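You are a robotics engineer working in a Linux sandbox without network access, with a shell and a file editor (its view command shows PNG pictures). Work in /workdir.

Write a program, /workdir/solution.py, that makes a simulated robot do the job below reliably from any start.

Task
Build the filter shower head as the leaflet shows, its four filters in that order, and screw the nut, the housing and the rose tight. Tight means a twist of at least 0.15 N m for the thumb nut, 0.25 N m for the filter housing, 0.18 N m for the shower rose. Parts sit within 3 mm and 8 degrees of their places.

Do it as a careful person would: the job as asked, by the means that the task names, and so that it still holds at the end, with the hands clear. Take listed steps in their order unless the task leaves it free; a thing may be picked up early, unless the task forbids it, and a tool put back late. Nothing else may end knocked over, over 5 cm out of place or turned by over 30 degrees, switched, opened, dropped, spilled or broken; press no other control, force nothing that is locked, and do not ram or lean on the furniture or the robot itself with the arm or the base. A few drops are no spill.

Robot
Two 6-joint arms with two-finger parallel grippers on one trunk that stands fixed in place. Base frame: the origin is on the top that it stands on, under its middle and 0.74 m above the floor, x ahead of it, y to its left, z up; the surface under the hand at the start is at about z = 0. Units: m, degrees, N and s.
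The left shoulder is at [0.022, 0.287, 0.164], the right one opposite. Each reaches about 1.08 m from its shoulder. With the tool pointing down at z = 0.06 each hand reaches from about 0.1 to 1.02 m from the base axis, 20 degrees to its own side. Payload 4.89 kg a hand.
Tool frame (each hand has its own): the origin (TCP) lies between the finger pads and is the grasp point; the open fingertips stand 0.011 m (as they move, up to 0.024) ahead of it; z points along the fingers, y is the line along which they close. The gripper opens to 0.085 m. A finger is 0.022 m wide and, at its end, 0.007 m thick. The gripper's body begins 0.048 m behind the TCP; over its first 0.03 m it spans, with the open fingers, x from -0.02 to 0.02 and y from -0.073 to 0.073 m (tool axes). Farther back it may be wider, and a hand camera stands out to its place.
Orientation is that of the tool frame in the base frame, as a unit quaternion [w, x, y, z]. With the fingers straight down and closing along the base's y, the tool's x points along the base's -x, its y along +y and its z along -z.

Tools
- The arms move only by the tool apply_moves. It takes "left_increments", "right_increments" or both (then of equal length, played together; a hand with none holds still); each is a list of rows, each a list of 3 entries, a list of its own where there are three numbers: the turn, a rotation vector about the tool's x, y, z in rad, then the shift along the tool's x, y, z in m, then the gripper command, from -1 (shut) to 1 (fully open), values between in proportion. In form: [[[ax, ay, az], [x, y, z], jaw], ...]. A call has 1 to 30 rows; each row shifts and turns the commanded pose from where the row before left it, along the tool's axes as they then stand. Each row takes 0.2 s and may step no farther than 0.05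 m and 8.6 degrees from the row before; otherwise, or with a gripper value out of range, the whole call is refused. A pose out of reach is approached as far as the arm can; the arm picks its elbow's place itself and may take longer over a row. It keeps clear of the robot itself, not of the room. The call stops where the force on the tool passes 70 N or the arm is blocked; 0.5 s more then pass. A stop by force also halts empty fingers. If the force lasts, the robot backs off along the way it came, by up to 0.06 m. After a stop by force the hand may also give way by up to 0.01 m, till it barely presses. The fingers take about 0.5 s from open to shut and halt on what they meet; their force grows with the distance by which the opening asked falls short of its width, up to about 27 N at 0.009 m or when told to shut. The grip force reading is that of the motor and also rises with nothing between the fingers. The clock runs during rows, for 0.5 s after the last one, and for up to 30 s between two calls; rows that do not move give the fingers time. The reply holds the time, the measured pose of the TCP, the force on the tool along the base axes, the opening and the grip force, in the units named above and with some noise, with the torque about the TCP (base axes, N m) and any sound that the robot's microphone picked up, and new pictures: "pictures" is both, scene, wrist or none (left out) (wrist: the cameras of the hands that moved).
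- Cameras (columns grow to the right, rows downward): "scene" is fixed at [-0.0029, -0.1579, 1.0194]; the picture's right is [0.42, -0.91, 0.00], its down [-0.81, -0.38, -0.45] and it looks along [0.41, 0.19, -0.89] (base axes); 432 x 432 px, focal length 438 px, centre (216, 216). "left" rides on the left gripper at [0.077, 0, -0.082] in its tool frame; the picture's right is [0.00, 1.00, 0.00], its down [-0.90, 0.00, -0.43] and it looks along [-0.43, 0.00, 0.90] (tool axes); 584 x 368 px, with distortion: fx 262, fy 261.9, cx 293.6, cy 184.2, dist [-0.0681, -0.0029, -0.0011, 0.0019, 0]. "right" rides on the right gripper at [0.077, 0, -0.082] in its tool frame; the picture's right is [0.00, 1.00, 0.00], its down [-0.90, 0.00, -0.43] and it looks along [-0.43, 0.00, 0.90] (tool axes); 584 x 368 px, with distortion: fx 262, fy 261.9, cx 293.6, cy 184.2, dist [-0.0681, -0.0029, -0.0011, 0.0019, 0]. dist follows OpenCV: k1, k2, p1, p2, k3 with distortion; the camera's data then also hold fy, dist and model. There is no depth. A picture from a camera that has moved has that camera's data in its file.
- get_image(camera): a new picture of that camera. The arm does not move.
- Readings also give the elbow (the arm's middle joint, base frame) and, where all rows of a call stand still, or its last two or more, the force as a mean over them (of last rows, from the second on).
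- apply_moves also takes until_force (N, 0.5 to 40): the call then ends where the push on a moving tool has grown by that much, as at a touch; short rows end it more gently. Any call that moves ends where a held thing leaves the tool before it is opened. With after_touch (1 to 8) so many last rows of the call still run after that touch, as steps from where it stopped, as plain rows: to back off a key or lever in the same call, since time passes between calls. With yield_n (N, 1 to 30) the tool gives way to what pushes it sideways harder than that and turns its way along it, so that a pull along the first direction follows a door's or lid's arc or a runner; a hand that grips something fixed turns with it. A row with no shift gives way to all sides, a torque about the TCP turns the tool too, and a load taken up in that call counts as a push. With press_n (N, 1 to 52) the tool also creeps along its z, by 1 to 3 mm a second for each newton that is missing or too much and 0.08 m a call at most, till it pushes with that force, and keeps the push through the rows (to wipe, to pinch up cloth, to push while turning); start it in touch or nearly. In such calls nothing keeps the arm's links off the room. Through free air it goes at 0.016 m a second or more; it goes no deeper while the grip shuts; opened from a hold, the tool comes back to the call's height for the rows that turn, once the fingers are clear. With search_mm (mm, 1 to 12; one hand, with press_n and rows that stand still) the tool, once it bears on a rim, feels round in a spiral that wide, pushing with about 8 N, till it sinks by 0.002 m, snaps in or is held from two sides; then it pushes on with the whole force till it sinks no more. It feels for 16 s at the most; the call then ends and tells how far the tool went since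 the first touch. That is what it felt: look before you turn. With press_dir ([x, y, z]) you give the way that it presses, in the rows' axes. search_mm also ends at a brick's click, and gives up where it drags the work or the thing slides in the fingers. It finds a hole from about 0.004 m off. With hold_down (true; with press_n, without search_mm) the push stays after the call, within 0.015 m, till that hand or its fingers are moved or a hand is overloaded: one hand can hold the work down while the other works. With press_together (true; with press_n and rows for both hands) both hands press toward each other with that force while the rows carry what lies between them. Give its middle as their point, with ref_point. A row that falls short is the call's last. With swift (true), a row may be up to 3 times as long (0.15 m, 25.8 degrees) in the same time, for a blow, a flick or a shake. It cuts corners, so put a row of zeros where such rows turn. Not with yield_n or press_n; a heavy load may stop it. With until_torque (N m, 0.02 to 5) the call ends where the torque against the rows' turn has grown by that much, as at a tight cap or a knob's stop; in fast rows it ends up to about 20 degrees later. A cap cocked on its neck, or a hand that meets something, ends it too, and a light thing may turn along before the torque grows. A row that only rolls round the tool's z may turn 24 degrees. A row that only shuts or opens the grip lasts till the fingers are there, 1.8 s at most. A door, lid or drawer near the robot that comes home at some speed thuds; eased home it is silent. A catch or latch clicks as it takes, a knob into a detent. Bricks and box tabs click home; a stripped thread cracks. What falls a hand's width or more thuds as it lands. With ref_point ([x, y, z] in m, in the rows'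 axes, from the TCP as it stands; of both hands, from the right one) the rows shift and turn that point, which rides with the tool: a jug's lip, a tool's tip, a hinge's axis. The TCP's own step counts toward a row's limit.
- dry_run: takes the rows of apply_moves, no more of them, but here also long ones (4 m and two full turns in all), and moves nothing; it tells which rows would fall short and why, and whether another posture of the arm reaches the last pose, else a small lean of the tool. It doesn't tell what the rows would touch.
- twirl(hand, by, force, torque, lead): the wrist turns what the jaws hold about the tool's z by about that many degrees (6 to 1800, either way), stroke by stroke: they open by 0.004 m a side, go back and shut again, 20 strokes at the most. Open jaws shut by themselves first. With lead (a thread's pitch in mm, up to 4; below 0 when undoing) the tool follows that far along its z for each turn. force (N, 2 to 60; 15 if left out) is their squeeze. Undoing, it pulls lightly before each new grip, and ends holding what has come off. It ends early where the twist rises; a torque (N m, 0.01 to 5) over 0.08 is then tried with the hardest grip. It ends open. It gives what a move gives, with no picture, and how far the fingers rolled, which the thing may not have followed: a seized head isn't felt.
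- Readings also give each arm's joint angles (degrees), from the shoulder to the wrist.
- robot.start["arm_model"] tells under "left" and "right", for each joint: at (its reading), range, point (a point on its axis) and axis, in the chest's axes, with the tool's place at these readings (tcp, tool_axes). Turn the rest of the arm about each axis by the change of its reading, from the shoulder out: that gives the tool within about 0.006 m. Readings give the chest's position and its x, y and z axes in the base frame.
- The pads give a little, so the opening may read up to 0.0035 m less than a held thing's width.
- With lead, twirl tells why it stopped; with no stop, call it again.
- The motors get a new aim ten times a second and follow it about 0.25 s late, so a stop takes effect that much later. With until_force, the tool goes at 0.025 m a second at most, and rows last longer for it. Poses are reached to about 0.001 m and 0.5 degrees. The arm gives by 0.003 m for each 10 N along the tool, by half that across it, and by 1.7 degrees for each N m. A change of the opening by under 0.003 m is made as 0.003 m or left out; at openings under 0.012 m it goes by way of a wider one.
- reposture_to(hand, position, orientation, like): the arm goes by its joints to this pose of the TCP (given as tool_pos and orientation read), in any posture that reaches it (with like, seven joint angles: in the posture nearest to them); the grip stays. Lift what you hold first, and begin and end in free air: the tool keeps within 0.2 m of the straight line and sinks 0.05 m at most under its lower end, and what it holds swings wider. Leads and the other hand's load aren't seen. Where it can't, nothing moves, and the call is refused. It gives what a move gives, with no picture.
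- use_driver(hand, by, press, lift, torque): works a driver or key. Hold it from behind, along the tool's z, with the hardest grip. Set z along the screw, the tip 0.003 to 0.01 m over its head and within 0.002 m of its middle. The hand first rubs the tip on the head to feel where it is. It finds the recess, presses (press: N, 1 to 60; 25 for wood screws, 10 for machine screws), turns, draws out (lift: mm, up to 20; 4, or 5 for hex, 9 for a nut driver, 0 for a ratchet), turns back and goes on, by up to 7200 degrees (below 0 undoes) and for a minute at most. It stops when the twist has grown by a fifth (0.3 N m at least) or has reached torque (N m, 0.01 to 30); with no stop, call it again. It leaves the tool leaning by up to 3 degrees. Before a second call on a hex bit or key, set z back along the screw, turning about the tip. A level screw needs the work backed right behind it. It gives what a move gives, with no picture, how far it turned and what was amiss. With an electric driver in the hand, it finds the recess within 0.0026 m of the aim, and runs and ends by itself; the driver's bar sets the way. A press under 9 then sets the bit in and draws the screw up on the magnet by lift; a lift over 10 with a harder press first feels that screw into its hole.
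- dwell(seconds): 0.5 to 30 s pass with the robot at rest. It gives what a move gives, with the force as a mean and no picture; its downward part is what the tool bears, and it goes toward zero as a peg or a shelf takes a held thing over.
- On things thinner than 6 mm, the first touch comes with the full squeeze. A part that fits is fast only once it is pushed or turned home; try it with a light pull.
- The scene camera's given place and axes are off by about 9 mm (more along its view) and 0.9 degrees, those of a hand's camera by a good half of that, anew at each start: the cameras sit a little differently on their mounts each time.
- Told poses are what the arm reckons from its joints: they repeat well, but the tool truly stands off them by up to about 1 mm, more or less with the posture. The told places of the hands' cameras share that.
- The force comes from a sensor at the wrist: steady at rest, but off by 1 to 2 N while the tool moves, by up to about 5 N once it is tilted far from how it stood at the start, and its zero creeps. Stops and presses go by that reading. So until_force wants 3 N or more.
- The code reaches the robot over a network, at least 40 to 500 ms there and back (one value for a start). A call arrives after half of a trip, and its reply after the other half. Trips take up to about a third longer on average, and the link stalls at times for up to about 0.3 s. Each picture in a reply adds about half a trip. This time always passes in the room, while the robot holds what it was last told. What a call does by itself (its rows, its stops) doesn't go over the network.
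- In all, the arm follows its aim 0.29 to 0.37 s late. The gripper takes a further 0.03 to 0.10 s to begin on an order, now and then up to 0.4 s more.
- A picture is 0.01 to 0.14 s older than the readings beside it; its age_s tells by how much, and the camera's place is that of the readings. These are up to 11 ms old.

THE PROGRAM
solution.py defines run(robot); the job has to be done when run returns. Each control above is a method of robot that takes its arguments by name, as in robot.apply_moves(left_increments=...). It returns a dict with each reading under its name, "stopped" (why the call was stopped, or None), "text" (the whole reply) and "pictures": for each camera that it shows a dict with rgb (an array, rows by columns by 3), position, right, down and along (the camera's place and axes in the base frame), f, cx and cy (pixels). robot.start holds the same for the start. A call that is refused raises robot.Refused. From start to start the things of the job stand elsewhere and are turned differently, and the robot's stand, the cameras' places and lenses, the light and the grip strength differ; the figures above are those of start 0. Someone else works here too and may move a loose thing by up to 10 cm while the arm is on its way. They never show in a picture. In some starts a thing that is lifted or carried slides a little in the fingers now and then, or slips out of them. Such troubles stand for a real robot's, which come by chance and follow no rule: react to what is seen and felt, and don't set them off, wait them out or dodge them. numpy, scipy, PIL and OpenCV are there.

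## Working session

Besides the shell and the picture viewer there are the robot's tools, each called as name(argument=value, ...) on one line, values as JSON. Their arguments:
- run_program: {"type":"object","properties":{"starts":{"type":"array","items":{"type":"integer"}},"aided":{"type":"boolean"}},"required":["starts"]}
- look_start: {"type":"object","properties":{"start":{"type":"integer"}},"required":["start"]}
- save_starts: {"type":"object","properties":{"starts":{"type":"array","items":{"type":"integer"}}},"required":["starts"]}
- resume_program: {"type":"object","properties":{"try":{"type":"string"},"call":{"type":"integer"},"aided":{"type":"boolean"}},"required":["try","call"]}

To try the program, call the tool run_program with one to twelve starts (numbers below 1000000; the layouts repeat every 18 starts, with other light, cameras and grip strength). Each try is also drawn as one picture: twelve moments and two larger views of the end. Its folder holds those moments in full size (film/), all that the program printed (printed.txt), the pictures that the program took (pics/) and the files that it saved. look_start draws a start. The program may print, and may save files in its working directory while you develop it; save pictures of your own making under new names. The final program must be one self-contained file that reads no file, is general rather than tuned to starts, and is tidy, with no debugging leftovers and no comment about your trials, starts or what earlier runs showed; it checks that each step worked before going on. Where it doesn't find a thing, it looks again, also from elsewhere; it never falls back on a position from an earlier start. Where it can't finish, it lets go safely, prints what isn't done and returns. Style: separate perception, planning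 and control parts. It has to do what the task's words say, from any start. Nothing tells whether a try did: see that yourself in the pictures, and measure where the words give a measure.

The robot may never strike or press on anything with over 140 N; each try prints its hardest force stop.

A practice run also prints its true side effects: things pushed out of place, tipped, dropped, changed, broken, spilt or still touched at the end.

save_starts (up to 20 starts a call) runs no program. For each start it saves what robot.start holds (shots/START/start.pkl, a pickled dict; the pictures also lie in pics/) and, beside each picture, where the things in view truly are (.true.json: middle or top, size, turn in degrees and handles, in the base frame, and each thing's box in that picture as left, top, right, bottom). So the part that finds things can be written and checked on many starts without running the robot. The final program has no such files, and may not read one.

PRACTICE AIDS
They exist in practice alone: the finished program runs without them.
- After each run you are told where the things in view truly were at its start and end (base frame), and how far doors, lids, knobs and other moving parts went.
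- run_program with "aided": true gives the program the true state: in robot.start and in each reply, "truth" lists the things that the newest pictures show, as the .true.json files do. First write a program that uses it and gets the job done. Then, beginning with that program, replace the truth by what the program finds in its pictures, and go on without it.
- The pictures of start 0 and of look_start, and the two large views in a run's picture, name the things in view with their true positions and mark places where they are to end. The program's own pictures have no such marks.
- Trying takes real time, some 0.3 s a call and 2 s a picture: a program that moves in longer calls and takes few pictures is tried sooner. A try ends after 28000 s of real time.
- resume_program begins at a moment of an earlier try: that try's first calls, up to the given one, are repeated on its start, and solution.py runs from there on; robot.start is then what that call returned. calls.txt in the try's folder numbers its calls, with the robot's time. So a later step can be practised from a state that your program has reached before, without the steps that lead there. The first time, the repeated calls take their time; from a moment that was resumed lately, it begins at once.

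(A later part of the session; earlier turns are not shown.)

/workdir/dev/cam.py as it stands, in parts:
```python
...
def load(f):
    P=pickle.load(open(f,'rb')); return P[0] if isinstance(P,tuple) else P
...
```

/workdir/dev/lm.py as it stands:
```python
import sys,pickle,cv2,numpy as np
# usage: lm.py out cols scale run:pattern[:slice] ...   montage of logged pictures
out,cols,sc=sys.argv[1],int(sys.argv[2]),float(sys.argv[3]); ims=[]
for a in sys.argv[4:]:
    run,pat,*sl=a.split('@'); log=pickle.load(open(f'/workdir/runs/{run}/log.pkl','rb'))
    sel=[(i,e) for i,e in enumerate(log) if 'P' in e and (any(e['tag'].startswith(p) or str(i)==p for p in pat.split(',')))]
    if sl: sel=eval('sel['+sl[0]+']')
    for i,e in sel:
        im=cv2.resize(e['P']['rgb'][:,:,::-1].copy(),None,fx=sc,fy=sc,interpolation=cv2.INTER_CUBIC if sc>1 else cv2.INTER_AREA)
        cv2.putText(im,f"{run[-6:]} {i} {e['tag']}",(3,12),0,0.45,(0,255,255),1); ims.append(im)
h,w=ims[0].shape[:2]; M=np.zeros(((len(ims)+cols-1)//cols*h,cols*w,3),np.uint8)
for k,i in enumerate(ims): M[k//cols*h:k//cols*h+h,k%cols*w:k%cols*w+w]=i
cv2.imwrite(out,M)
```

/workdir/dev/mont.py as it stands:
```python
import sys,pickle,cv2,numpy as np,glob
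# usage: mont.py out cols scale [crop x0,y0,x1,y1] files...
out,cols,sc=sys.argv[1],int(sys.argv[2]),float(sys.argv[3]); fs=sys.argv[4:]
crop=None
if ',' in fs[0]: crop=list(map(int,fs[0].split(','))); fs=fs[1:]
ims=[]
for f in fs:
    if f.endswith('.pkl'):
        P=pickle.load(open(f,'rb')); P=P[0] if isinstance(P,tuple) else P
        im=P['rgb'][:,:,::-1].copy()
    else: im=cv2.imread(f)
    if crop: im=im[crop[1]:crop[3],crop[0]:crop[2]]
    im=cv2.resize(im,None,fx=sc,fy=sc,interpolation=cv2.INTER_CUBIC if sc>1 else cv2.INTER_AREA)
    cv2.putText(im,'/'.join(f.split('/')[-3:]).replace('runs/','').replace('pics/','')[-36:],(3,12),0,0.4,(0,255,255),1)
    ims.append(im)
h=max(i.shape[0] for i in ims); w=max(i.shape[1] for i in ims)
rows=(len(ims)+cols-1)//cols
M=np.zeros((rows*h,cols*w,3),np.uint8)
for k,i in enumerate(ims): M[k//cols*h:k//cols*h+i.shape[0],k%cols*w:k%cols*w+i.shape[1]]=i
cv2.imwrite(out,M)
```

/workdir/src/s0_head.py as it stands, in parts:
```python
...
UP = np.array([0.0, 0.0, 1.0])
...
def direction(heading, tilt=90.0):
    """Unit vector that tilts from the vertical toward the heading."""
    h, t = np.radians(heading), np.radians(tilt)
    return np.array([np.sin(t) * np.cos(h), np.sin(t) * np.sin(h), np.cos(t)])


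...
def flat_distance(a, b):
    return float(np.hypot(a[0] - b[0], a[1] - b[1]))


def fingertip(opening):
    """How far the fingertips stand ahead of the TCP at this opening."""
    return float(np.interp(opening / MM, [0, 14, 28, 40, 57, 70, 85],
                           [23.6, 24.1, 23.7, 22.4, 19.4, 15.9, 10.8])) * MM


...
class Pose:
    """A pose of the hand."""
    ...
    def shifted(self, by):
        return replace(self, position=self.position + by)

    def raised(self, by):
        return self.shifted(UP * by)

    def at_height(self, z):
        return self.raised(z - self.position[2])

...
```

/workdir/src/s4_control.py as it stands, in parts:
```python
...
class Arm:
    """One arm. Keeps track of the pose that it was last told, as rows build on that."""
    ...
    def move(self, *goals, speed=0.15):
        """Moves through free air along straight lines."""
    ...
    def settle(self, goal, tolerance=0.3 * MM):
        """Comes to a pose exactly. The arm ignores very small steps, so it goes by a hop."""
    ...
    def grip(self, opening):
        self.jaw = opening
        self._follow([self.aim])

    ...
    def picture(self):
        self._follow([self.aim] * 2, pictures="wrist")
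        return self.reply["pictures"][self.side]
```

View /workdir/v/a.png

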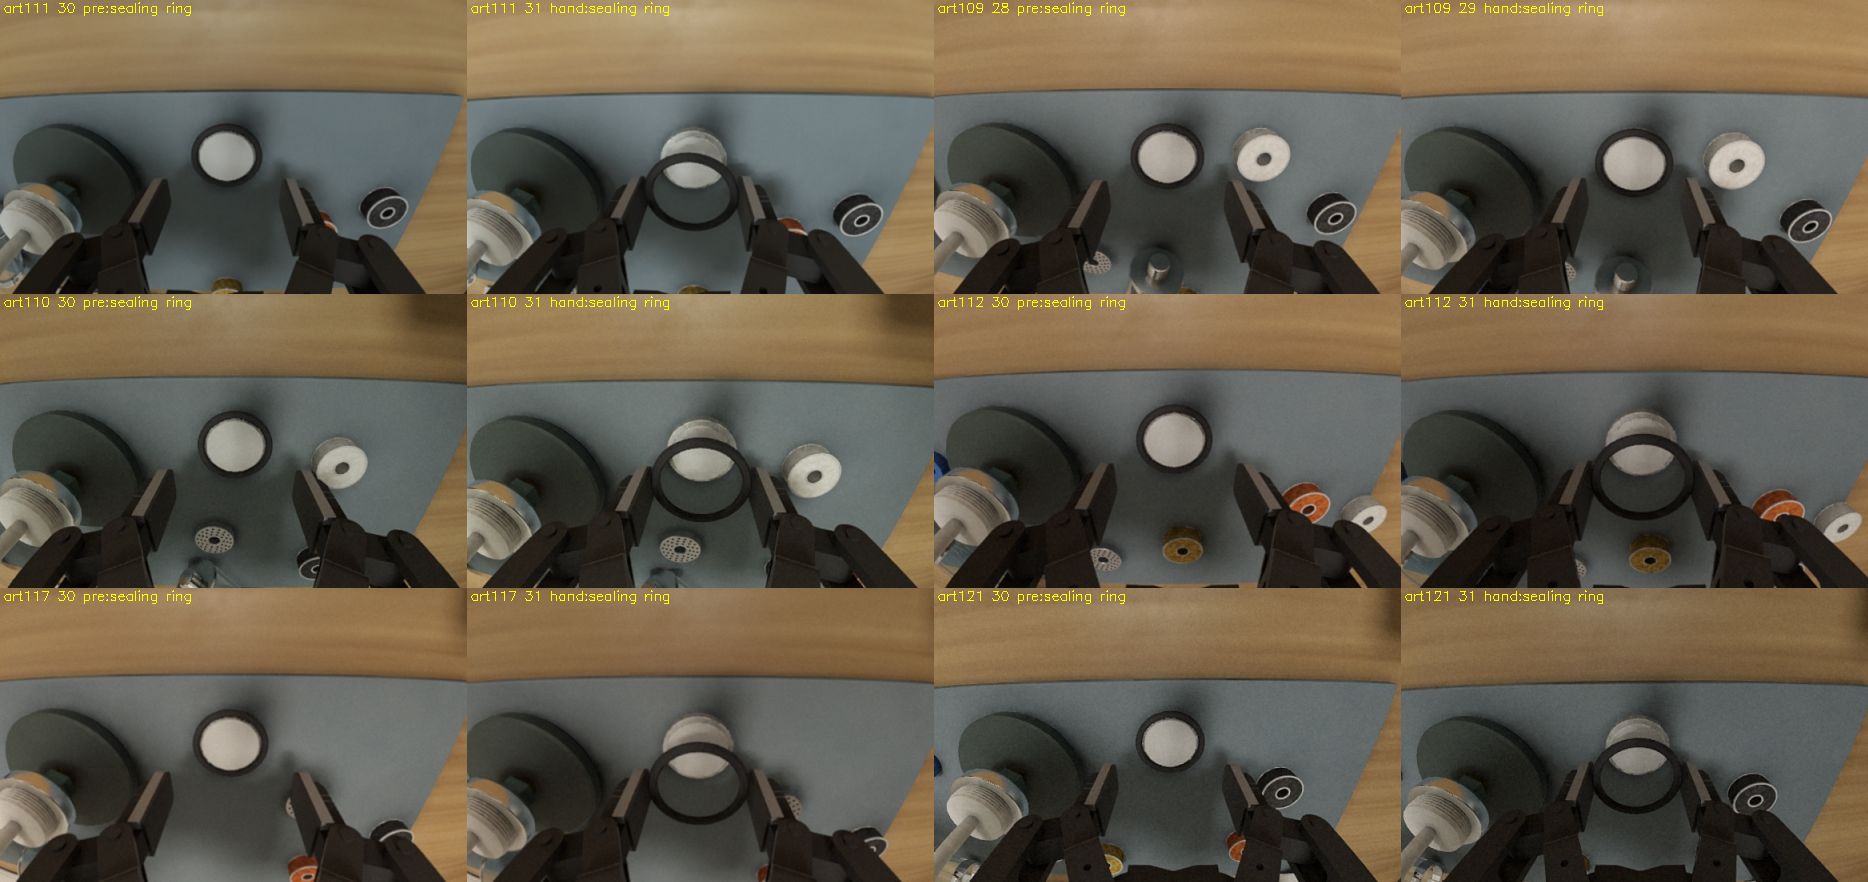

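```bash
cd /workdir && python3 - <<'EOF'
import pickle,glob,numpy as np
np.set_printoptions(precision=4,suppress=True,linewidth=160)
from scipy.spatial.transform import Rotation as Rot
out=[]
for f in sorted(glob.glob('runs/02[01]*/log.pkl')):
    e=pickle.load(open(f,'rb'))[1]; P=e['P']; out.append(np.r_[e['R'].T@(P['position']-e['p']),e['R'].T@P['along'],P['f'],P['dist'][0]])
for i in range(18):
    s=pickle.load(open(f'shots/{i}/start.pkl','rb')); P=s['pictures']['right']; q=s['right_orientation']; R=Rot.from_quat(q[1:]+q[:1]).as_matrix()
    out.append(np.r_[R.T@(P['position']-s['right_tool_pos']),R.T@P['along'],P['f'],P['dist'][0]])
out=np.array(out); print(out[:8]); print(out.min(0),out.max(0),sep='\n')
EOF
cat > dev/e14.py <<'EOF'
import pickle
def run(robot):
    A=Arm(robot,'right'); L=Arm(robot,'left'); log=[]; T={}
    def snap(tag):
        P=A.picture(); tr={t['name']:t for t in A.reply.get('truth') or []}; T.update(tr)
        log.append(dict(tag=tag,P=P,p=A.position,R=A.axes,w=A.opening,truth=tr)); return tr
    def rel(tag,n):
        t=snap(tag).get(n); return t and '%s %s t%d w%.1f g%.1f'%(tag,((np.array(t['centre'])-A.position)*1000).round().astype(int).tolist(),t['tilt'],A.opening*1000,A.squeeze)
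    L.move(L.aim.at_height(0.5),Pose(np.array([0.45,0.29,0.72]),0,-30)); A.reply=L.reply
    A.move(Pose(np.array([0.43,-0.03,0.29]),0,15)); snap('s')
    B=np.array(T['filter base']['centre'])*[1,1,0]
    try:
      for n,D,light,sq in (('sealing ring',0.057,0.0562,[0.051,0.047,0.053,0.049]),('washer',0.032,0.0312,[0.028,0.0312,0.028,0.026])):
        c0=np.array(T[n]['centre'])
        spot=min([B+direction(h)*r for h in range(-180,180,10) for r in (0.125,0.15,0.18)],key=lambda s:np.linalg.norm(s-c0)+10*(abs(s[0]-B[0]-0.06)>0.09)+10*any(flat_distance(s,t['centre'])<(0.11 if 'hous' in k else 0.07) for k,t in T.items() if 'board' not in k))
        for k in range(4):
            out=[]
            try:
                c=np.array(T[n]['centre']); peg=c[2]>0.021
                g=Pose(np.array([c[0],c[1],(0.0140 if peg else 0.0128)+fingertip(light if peg else sq[k])]))
                A.grip(D+0.011); A.move(A.aim.at_height(0.22),g.at_height(0.22),g.raised(0.02)); A.settle(g.raised(0.01)); A.move(g,speed=0.02)
                if peg: A.grip(light); A.move(g.raised(0.006),speed=0.005)
                if sq[k]<light-0.002 or not peg: A.grip(sq[k])
                A.move(g.raised(0.03),speed=0.05); out.append(rel('lift',n))
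                A.move(g.raised(0.08),g.raised(0.08).shifted([0.06,0,0]),g.raised(0.08)); out.append(rel('carry',n))
                if k<3 or n=='washer':
                    A.move(Pose(spot+UP*0.12),Pose(spot+UP*0.042)); A.grip(D+0.011); A.move(A.aim.raised(0.05)); snap('put')
                else:
                    off=(np.array(T[n]['centre'])-A.position)*[1,1,0]
                    A.move(A.aim.at_height(0.215),Pose(B+UP*0.215)); out.append(rel('over',n)); A.settle(Pose(B+UP*0.19)); A.move(Pose(B+UP*0.119),speed=0.05)
                    out.append(rel('low',n)); A.grip(0.068); A.move(Pose(B+UP*0.215)); snap('seated'); out.append(str((T[n]['foot_top_z'],T[n]['tilt'])))
            except Setback as e: out.append(str(e)); A.move(A.aim.raised(0.05)); snap('lost')
            print(n[:4],k,'peg' if peg else 'flat',sq[k],' | '.join(map(str,out)))
    finally: pickle.dump(log,open('log.pkl','wb'))
EOF
cat src/s0_head.py src/s4_control.py dev/e14.py > solution.py; python3 -c "import solution"
```

```text
[[  0.0778   0.0009  -0.0818  -0.4303   0.0015   0.9027 262.      -0.0681]
 [  0.0769  -0.0011  -0.0821  -0.4315  -0.0008   0.9022 262.      -0.0681]
 [  0.0775   0.0013  -0.082   -0.4301  -0.0011   0.9028 262.      -0.0681]
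 [  0.0759   0.0001  -0.0821  -0.4308  -0.0007   0.9025 262.      -0.0681]
 [  0.0765  -0.001   -0.0822  -0.4287  -0.0002   0.9034 262.      -0.0681]
 [  0.0773  -0.0009  -0.0816  -0.4316  -0.0005   0.902  262.      -0.0681]
 [  0.0779  -0.0008  -0.0814  -0.4318   0.0002   0.9019 262.      -0.0681]
 [  0.0775  -0.0006  -0.0819  -0.429   -0.0022   0.9034 262.      -0.0681]]
[  0.0757  -0.0013  -0.0823  -0.4318  -0.0022   0.9019 262.      -0.0681]
[  0.078    0.0015  -0.0814  -0.4287   0.0015   0.9034 262.      -0.0681]
```

run_program(starts=[109,111,121], aided=true)

```text
start 109: the program ran to its end; ended at 196 s after 105 calls; force stops 0; side effects: none; picture: runs/022_start109/film.png
truly, at the start (base frame, m): sealing ring middle [0.295, 0.08, 0.023], turned -90.0 degrees; strainer middle [0.427, -0.002, 0.016], turned -172.0 degrees; fleece filter middle [0.293, 0.153, 0.02], turned -8.0 degrees; zinc filter middle [0.501, 0.097, 0.02], turned 12.0 degrees; carbon filter middle [0.356, 0.235, 0.02], turned 125.0 degrees; ceramic filter middle [0.445, 0.25, 0.02], turned 66.0 degrees; washer middle [0.295, -0.275, 0.023], turned -90.0 degrees; thumb nut middle [0.464, -0.301, 0.018], turned -12.0 degrees; filter housing middle [0.388, 0.08, 0.039], turned 124.0 degrees; shower rose middle [0.321, -0.185, 0.033], turned 7.0 degrees; shower head leaflet middle [0.64, 0.029, 0.133], turned -90.0 degrees; filter base middle [0.325, -0.06, 0.088], turned -90.0 degrees; shower parts board middle [0.375, -0.06, 0.012], turned -90.0 degrees
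truly, at the end (base frame, m): sealing ring middle [0.303, 0.079, 0.022], turned -116.0 degrees; strainer middle [0.427, -0.002, 0.016], turned -172.0 degrees; fleece filter middle [0.293, 0.153, 0.02], turned -8.0 degrees; zinc filter middle [0.501, 0.097, 0.02], turned 12.0 degrees; carbon filter middle [0.356, 0.235, 0.02], turned 125.0 degrees; ceramic filter middle [0.445, 0.25, 0.02], turned 65.0 degrees; washer middle [0.387, -0.229, 0.014], turned -90.0 degrees; thumb nut middle [0.464, -0.301, 0.018], turned -12.0 degrees; filter housing middle [0.388, 0.08, 0.039], turned -157.0 degrees; shower rose middle [0.321, -0.185, 0.033], turned 7.0 degrees; filter base middle [0.325, -0.06, 0.088], turned -90.0 degrees; shower parts board middle [0.375, -0.06, 0.012], turned -90.0 degrees; shower head leaflet middle [0.64, 0.029, 0.133], turned -90.0 degrees
seal 0 peg 0.051 it left the fingers
seal 1 peg 0.047 it left the fingers
seal 2 peg 0.053 it left the fingers
seal 3 peg 0.049 it left the fingers
wash 0 peg 0.028 lift [0, 0, -14] t1 w31.6 g15.9 | carry [0, 0, -14] t1 w31.6 g15.9
wash 1 flat 0.0312 lift [0, 0, -22] t0 w31.3 g1.6 | carry [0, 0, -22] t0 w31.3 g1.1
wash 2 flat 0.028 lift [0, 0, -23] t0 w28.5 g1.2 | carry [-1, 0, -23] t0 w28.5 g1.5
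wash 3 flat 0.026 lift [0, 0, -53] t0 w26.0 g0.0 | carry [0, 0, -103] t0 w26.0 g0.0

start 111: the program ran to its end; ended at 199 s after 132 calls; force stops 0; side effects: none; picture: runs/022_start111/film.png
truly, at the start (base frame, m): sealing ring middle [0.295, 0.08, 0.023], turned -90.0 degrees; strainer middle [0.479, -0.092, 0.016], turned 161.0 degrees; fleece filter middle [0.446, 0.242, 0.02], turned 155.0 degrees; zinc filter middle [0.491, 0.076, 0.02], turned 71.0 degrees; carbon filter middle [0.354, 0.231, 0.02], turned -169.0 degrees; ceramic filter middle [0.381, 0.167, 0.02], turned -60.0 degrees; washer middle [0.295, -0.275, 0.023], turned -90.0 degrees; thumb nut middle [0.344, -0.355, 0.018], turned 94.0 degrees; filter housing middle [0.402, -0.192, 0.039], turned -153.0 degrees; shower rose middle [0.428, -0.418, 0.023], turned -66.0 degrees; shower head leaflet middle [0.632, -0.054, 0.133], turned -89.0 degrees; filter base middle [0.325, -0.06, 0.088], turned -90.0 degrees; shower parts board middle [0.375, -0.06, 0.012], turned -90.0 degrees
truly, at the end (base frame, m): sealing ring middle [0.27, 0.14, 0.014], turned -51.0 degrees; strainer middle [0.479, -0.092, 0.016], turned 161.0 degrees; fleece filter middle [0.446, 0.242, 0.02], turned 155.0 degrees; zinc filter middle [0.491, 0.076, 0.02], turned 71.0 degrees; carbon filter middle [0.354, 0.231, 0.02], turned -169.0 degrees; ceramic filter middle [0.381, 0.167, 0.02], turned -61.0 degrees; washer middle [0.443, -0.018, 0.014], turned -90.0 degrees; thumb nut middle [0.344, -0.355, 0.018], turned 94.0 degrees; filter housing middle [0.402, -0.192, 0.039], turned -177.0 degrees; shower rose middle [0.428, -0.418, 0.023], turned -66.0 degrees; shower parts board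 middle [0.375, -0.06, 0.012], turned -90.0 degrees; filter base middle [0.325, -0.06, 0.088], turned -90.0 degrees; shower head leaflet middle [0.632, -0.054, 0.133], turned -89.0 degrees
seal 0 peg 0.051 it left the fingers
seal 1 peg 0.047 it left the fingers
seal 2 peg 0.053 lift [-25, 61, -50] t0 w52.4 g0.0 | carry [-25, 61, -100] t0 w52.4 g0.1
seal 3 flat 0.049 lift [0, 0, -48] t0 w50.3 g0.1 | carry [0, -1, -100] t0 w50.3 g0.1 | over [-54, 200, -201] t0 w50.3 g0.1 | low [-56, 200, -105] t0 w50.3 g0.1 | ([0.012, 0.016], 0)
wash 0 peg 0.028 lift [0, 0, -14] t1 w31.6 g10.8 | carry [0, 0, -14] t1 w31.6 g10.9
wash 1 flat 0.0312 lift [0, 0, -22] t0 w31.6 g1.0 | carry [0, 0, -22] t0 w31.6 g1.2
wash 2 flat 0.028 lift [0, 0, -52] t0 w29.2 g0.0 | carry [0, 1, -103] t0 w28.9 g0.1
wash 3 flat 0.026 lift [0, 1, -53] t0 w25.8 g0.1 | carry [0, 0, -103] t0 w25.8 g0.0

start 121: the program ran to its end; ended at 152 s after 92 calls; force stops 0; side effects: none; picture: runs/022_start121/film.png
truly, at the start (base frame, m): sealing ring middle [0.245, 0.08, 0.023], turned -90.0 degrees; strainer middle [0.394, -0.069, 0.016], turned -56.0 degrees; fleece filter middle [0.461, 0.248, 0.018], turned 145.0 degrees; zinc filter middle [0.402, 0.004, 0.02], turned 84.0 degrees; carbon filter middle [0.296, 0.185, 0.02], turned -4.0 degrees; ceramic filter middle [0.379, 0.165, 0.02], turned 22.0 degrees; washer middle [0.245, -0.275, 0.023], turned -90.0 degrees; thumb nut middle [0.272, -0.175, 0.018], turned 167.0 degrees; filter housing middle [0.434, -0.25, 0.039], turned -175.0 degrees; shower rose middle [0.318, -0.394, 0.033], turned 115.0 degrees; shower head leaflet middle [0.595, -0.053, 0.133], turned -91.0 degrees; shower parts board middle [0.325, -0.06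, 0.012], turned -90.0 degrees; filter base middle [0.275, -0.06, 0.088], turned -90.0 degrees
truly, at the end (base frame, m): sealing ring middle [0.207, 0.083, 0.019], turned 91.0 degrees; strainer middle [0.394, -0.069, 0.016], turned -56.0 degrees; fleece filter middle [0.461, 0.248, 0.018], turned 145.0 degrees; zinc filter middle [0.402, 0.004, 0.02], turned 84.0 degrees; carbon filter middle [0.296, 0.185, 0.02], turned -4.0 degrees; ceramic filter middle [0.379, 0.165, 0.02], turned 22.0 degrees; washer middle [0.245, -0.275, 0.023], turned -90.0 degrees; thumb nut middle [0.272, -0.175, 0.018], turned 167.0 degrees; filter housing middle [0.421, -0.247, 0.039], turned 165.0 degrees; shower rose middle [0.318, -0.394, 0.033], turned 115.0 degrees; filter base middle [0.275, -0.06, 0.088], turned -90.0 degrees; shower parts board middle [0.325, -0.06, 0.012], turned -90.0 degrees; shower head leaflet middle [0.595, -0.053, 0.133], turned -91.0 degrees
seal 0 peg 0.051 it left the fingers
seal 1 peg 0.047 it left the fingers
seal 2 peg 0.053 the arm did not reach its aim
seal 3 flat 0.049 lift [-1, -1, -45] t159 w48.7 g0.0 | carry [-1, -2, -95] t159 w48.7 g0.1 | over [-68, 142, -196] t159 w48.7 g0.2 | low [-68, 143, -101] t159 w48.7 g0.0 | ([0.007, 0.031], 159)
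wash 0 peg 0.028 the arm did not reach its aim
wash 1 peg 0.0312 the arm did not reach its aim
wash 2 peg 0.028 the arm did not reach its aim
wash 3 peg 0.026 the arm did not reach its aim
```

```bash
cd /workdir && ls runs/010_start5 runs/011_start5; tail -12 runs/010_start5/printed.txt | cut -c1-120; cat dev/e6.py | head -40; python3 dev/lm.py v/a.png 4 0.8 022_start109@lost,lift 022_start111@lost,lift@:4
```

```text
runs/010_start5:
calls.txt
film
film.png
pics
printed.txt
r0.pkl
r1.pkl
r2.pkl
r3.pkl
r4.pkl
r9.pkl
solution.py

runs/011_start5:
calls.txt
film
film.png
pics
printed.txt
solution.py
w 0.046 0.0448 0.4
   TRUE sealing ring [0.3, 0.145, 0.014] yaw -90.0 tilt 0 [0.012, 0.016]
    0.0448 0.9
   TRUE sealing ring [0.3, 0.145, 0.014] yaw -90.0 tilt 0 [0.012, 0.016]
w 0.042 0.0417 2.6
   TRUE sealing ring [0.3, 0.145, 0.014] yaw -90.0 tilt 0 [0.012, 0.016]
    0.0417 2.4
   TRUE sealing ring [0.3, 0.145, 0.014] yaw -90.0 tilt 0 [0.012, 0.016]
w 0.036 0.0353 2.7
   TRUE sealing ring [0.3, 0.145, 0.014] yaw -90.0 tilt 0 [0.012, 0.016]
    0.0353 2.7
   TRUE sealing ring [0.3, 0.145, 0.014] yaw -90.0 tilt 0 [0.012, 0.016]
def run(robot):
    sh={'last':robot.start}
    L=Arm(robot,'left',sh)
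    cp=L.p; cR=L.R
    def go(p,R,tag,n0=0,step=0.04):
        nonlocal cp,cR
        rows=L.rows(p,R,step,8,p0=cp,R0=cR)+[[[0,0,0],[0,0,0],1]]*n0
        L.send(rows); cp=np.array(p); cR=R
        print(tag,'err mm',((L.p-cp)*1000).round(1),'deg',np.degrees(Rot.from_matrix(L.R@cR.T).as_rotvec()).round(2))
    rng=np.random.default_rng(0)
    c=np.array([0.33,0.05,0.25])
    for i in range(6): go(c+rng.uniform(-.04,.04,3),DOWN,'long')
    for i in range(4): go(c+rng.uniform(-.04,.04,3),DOWN,'long+still',3)
    for d in (0.001,0.0015,0.002,0.004):
        for i in range(4):
            v=rng.normal(size=3); go(cp+d*v/np.linalg.norm(v),DOWN,f'step {d}')
    for i in range(5): go(cp+[0,0,-0.01],DOWN,'slow down',0,0.001)
    for i in range(3): go(cp,Rz(10*i+10)@DOWN,'roll')
    go(cp,Ry(30)@DOWN,'tilt')
    for i in range(4): go(cp+[0,0,0.003],Ry(30)@DOWN,'tilt up')
```

View /workdir/v/a.png

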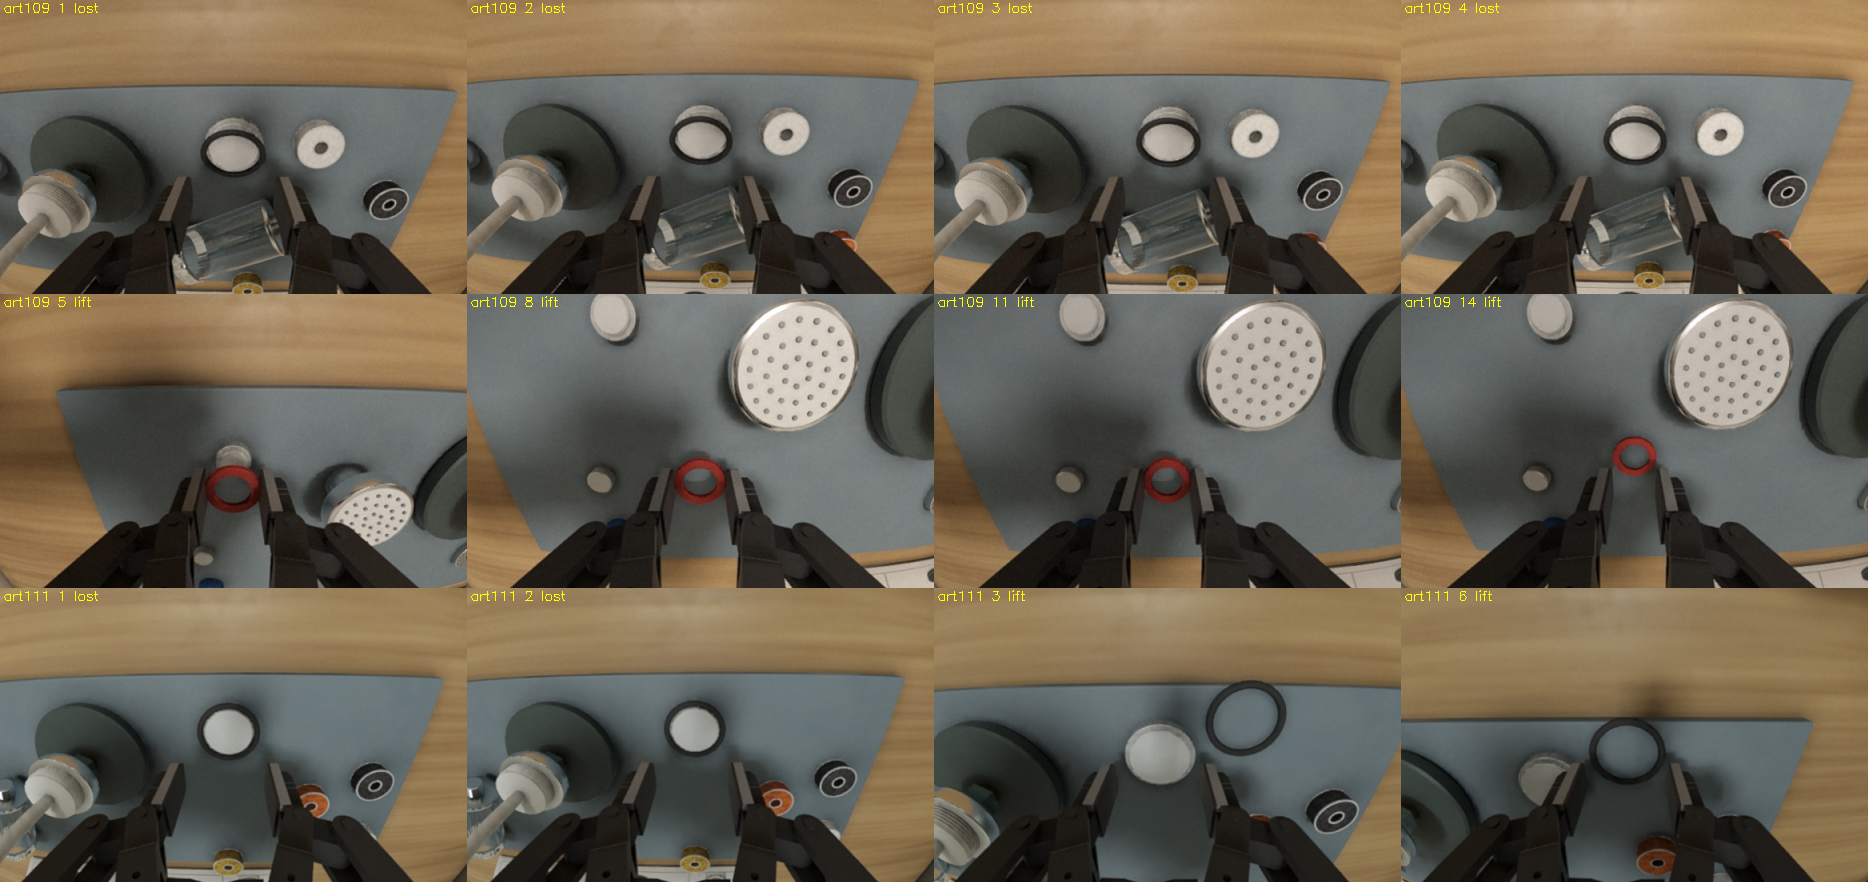

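```bash
cd /workdir && grep -n "0.053\|r9\|r%d" runs/010_start5/solution.py | cut -c1-220; python3 dev/mont.py v/a.png 3 2 150,100,440,300 runs/010_start5/r{0,1,2,3,4,9}.pkl
```

```text
74:    r=L.go([0.30,0.145,0.036],DOWN,step=0.01,pictures='wrist'); tr(r,'ring'); L.say(); L.pic('r9')
75:    for k,w in enumerate((0.053,0.050,0.046,0.042,0.036)):
```

View /workdir/v/a.png

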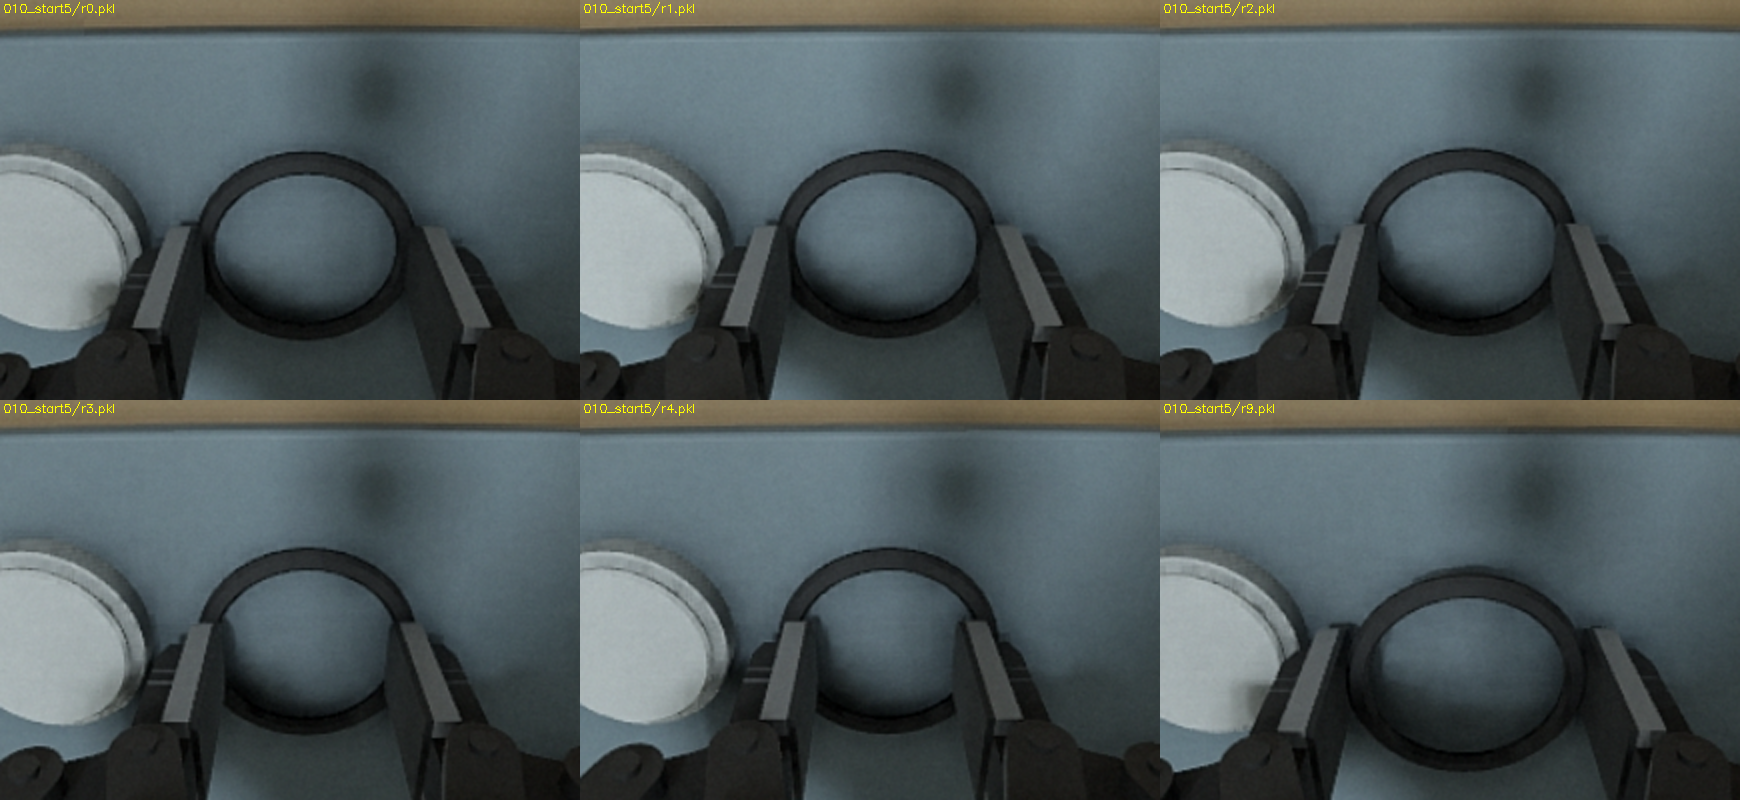

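```bash
cd /workdir && cat > dev/hx.py <<'EOF'
import pickle
class X:
    def __init__(s,robot):
        s.A=A=Arm(robot,'right'); L=Arm(robot,'left'); s.log=[]; s.T={}
        L.move(L.aim.at_height(0.5),Pose(np.array([0.45,0.29,0.72]),0,-30)); A.reply=L.reply
        A.move(Pose(np.array([0.41,-0.03,0.29]),0,15)); s.snap('s')
        s.B=np.array(s.T['filter base']['centre'])*[1,1,0]
    def snap(s,tag):
        A=s.A; P=A.picture(); tr={t['name']:t for t in A.reply.get('truth') or []}; s.T.update(tr)
        s.log.append(dict(tag=tag,P=P,p=A.position,R=A.axes,w=A.opening,truth=tr)); return tr
    def rel(s,tag,n):
        A=s.A; t=s.snap(tag).get(n)
        print(tag,t and '%s y%d t%d'%(((np.array(t['centre'])-A.position)*1000).round().astype(int).tolist(),t['yaw'],t['tilt']),'w%.1f g%.1f'%(A.opening*1000,A.squeeze),A.force.tolist(),'t%.0f'%A.reply['time'])
    def save(s): pickle.dump(s.log,open('log.pkl','wb'))
    def tr(s,f,*a,**k):
        try: f(*a,**k)
        except Setback as e: print('  !',e)
EOF
cat > dev/e15.py <<'EOF'
def run(robot):
    x=X(robot); A=x.A; n='sealing ring'; T=x.T
    try:
        c=np.array(T[n]['centre']); g=Pose(np.array([c[0],c[1],0.0135+fingertip(0.0562)]))
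        A.grip(0.068); A.move(g.at_height(0.22),g.raised(0.02)); A.settle(g.raised(0.01)); A.move(g,speed=0.02); x.rel('open',n)
        A.grip(0.0562); x.rel('pinch',n)
        for h in (0.002,0.004,0.008): x.tr(A.move,g.raised(h),speed=0.005); x.rel('up',n)
        s=g.shifted([0.0,0.075,0]); x.tr(A.move,s.raised(0.008),speed=0.03); x.rel('side',n)
        x.tr(A.move,s.raised(0.001),speed=0.01)
        for i in range(3): x.tr(A.rest,15); x.rel('wait',n)
        x.tr(A.grip,0.068); x.rel('rel',n); A.move(A.aim.raised(0.03)); x.snap('x')
        def shake(tag,g):
            x.tr(A.move,g.raised(0.01),speed=0.01); x.rel(tag+' up',n)
            x.tr(A.move,g.raised(0.06),g.raised(0.06).shifted([0.06,0,0]),g.raised(0.06)); x.rel(tag+' shaken',n)
            x.tr(A.rest,25); x.rel(tag+' waited',n)
            x.tr(A.move,g.raised(0.001),speed=0.05)
        # inside grips
        for w in (0.028,0.031,0.036):
            c=np.array(T[n]['centre']); g=Pose(np.array([c[0],c[1],0.0126+fingertip(0.027)]))
            A.grip(0.015); A.move(g.raised(0.02)); A.move(g,speed=0.02); A.grip(w); x.rel('in %.0f'%(w*1000),n)
            shake('in',g); x.tr(A.grip,0.015); A.move(A.aim.raised(0.03)); x.snap('x')
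        # wall grip
        c=np.array(T[n]['centre']); g=Pose(np.array([c[0],c[1]+0.0245,0.0126+fingertip(0.01)]))
        A.grip(0.018); A.move(g.raised(0.02)); A.move(g,speed=0.02); A.grip(0.0); x.rel('wall',n)
        shake('wall',g); x.tr(A.grip,0.018); A.move(A.aim.raised(0.03)); x.snap('x')
        for yaw in (0,6,11,15):
            c=np.array(T[n]['centre']); g=Pose(np.array([c[0],c[1],0.0124+fingertip(0.0562)]),yaw)
            A.grip(0.068); A.move(g.raised(0.02)); A.move(g,speed=0.02); A.grip(0.0558); x.rel('flat %d'%yaw,n)
            x.tr(A.move,g.raised(0.01),speed=0.01); x.rel(' up',n); x.tr(A.move,g.raised(0.001),speed=0.02); x.tr(A.grip,0.068); A.move(A.aim.raised(0.03)); x.snap('x')
    finally: x.save()
EOF
cat src/s0_head.py src/s4_control.py dev/hx.py dev/e15.py > solution.py; python3 -c "import solution"
```

```text
(no output)
```

run_program(starts=[111], aided=true)

```text
start 111: the program crashed; ended at 61 s after 36 calls; force stops 1, the hardest at 70 N; side effects: shower board is still touched; picture: runs/023_start111/film.png
truly, at the start (base frame, m): sealing ring middle [0.295, 0.08, 0.023], turned -90.0 degrees; strainer middle [0.479, -0.092, 0.016], turned 161.0 degrees; fleece filter middle [0.446, 0.242, 0.02], turned 155.0 degrees; zinc filter middle [0.491, 0.076, 0.02], turned 71.0 degrees; carbon filter middle [0.354, 0.231, 0.02], turned -169.0 degrees; ceramic filter middle [0.381, 0.167, 0.02], turned -60.0 degrees; washer middle [0.295, -0.275, 0.023], turned -90.0 degrees; thumb nut middle [0.344, -0.355, 0.018], turned 94.0 degrees; filter housing middle [0.402, -0.192, 0.039], turned -153.0 degrees; shower rose middle [0.428, -0.418, 0.023], turned -66.0 degrees; shower head leaflet middle [0.632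, -0.054, 0.133], turned -89.0 degrees; filter base middle [0.325, -0.06, 0.088], turned -90.0 degrees; shower parts board middle [0.375, -0.06, 0.012], turned -90.0 degrees
truly, at the end (base frame, m): sealing ring middle [0.294, 0.103, 0.022], turned -98.0 degrees; strainer middle [0.478, -0.078, 0.016], turned 161.0 degrees; fleece filter middle [0.447, 0.256, 0.02], turned 155.0 degrees; zinc filter middle [0.491, 0.089, 0.02], turned 70.0 degrees; carbon filter middle [0.355, 0.245, 0.02], turned -169.0 degrees; ceramic filter middle [0.382, 0.181, 0.02], turned -61.0 degrees; washer middle [0.293, -0.26, 0.023], turned -90.0 degrees; thumb nut middle [0.341, -0.341, 0.018], turned 94.0 degrees; filter housing middle [0.394, -0.193, 0.039], turned -115.0 degrees; shower rose middle [0.428, -0.418, 0.023], turned -66.0 degrees; filter base middle [0.324, -0.046, 0.088], turned -90.0 degrees; shower parts board middle [0.374, -0.046, 0.012], turned -90.0 degrees; shower head leaflet middle [0.632, -0.054, 0.133], turned -89.0 degrees
open [0, 0, -10] y-90 t0 w68.0 g0.0 [0.4, -0.3, 1.0] t19
pinch [0, 0, -9] y-90 t2 w56.8 g1.5 [0.2, -0.2, 1.0] t21
up [0, 0, -10] y-90 t2 w56.8 g1.3 [0.0, -0.3, 0.4] t24
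up [0, 0, -13] y-90 t1 w56.8 g1.6 [0.2, -0.6, -0.2] t26
up [1, -6, -18] y-94 t14 w56.1 g0.0 [0.4, 0.3, 0.0] t29
side [-2, -52, -19] y-96 t17 w56.4 g0.0 [0.6, -0.7, 0.1] t34
  ! the arm was stopped: stopped in row 5 (right hand): the force on the tool passed its limit at 70 N (the readings are from after the stop); the commanded pose is now the measured one
wait [-1, -52, -15] y-97 t17 w56.1 g0.0 [0.4, -0.1, 0.7] t40
wait [-1, -52, -15] y-97 t17 w56.1 g0.0 [0.3, 0.0, 0.7] t45
wait [-1, -52, -15] y-97 t17 w56.1 g0.0 [0.7, -0.1, 1.0] t50
rel [-1, -53, -15] y-98 t17 w68.0 g0.0 [0.0, 1.6, 0.3] t52
Traceback (most recent call last):
  File "solution.py", line 272, in run
    A.grip(0.015); A.move(g.raised(0.02)); A.move(g,speed=0.02); A.grip(w); x.rel('in %.0f'%(w*1000),n)
                                           ~~~~~~^^^^^^^^^^^^^^
  File "solution.py", line 198, in move
    raise Setback("the arm did not reach its aim")
<run_path>.Setback: the arm did not reach its aim
```

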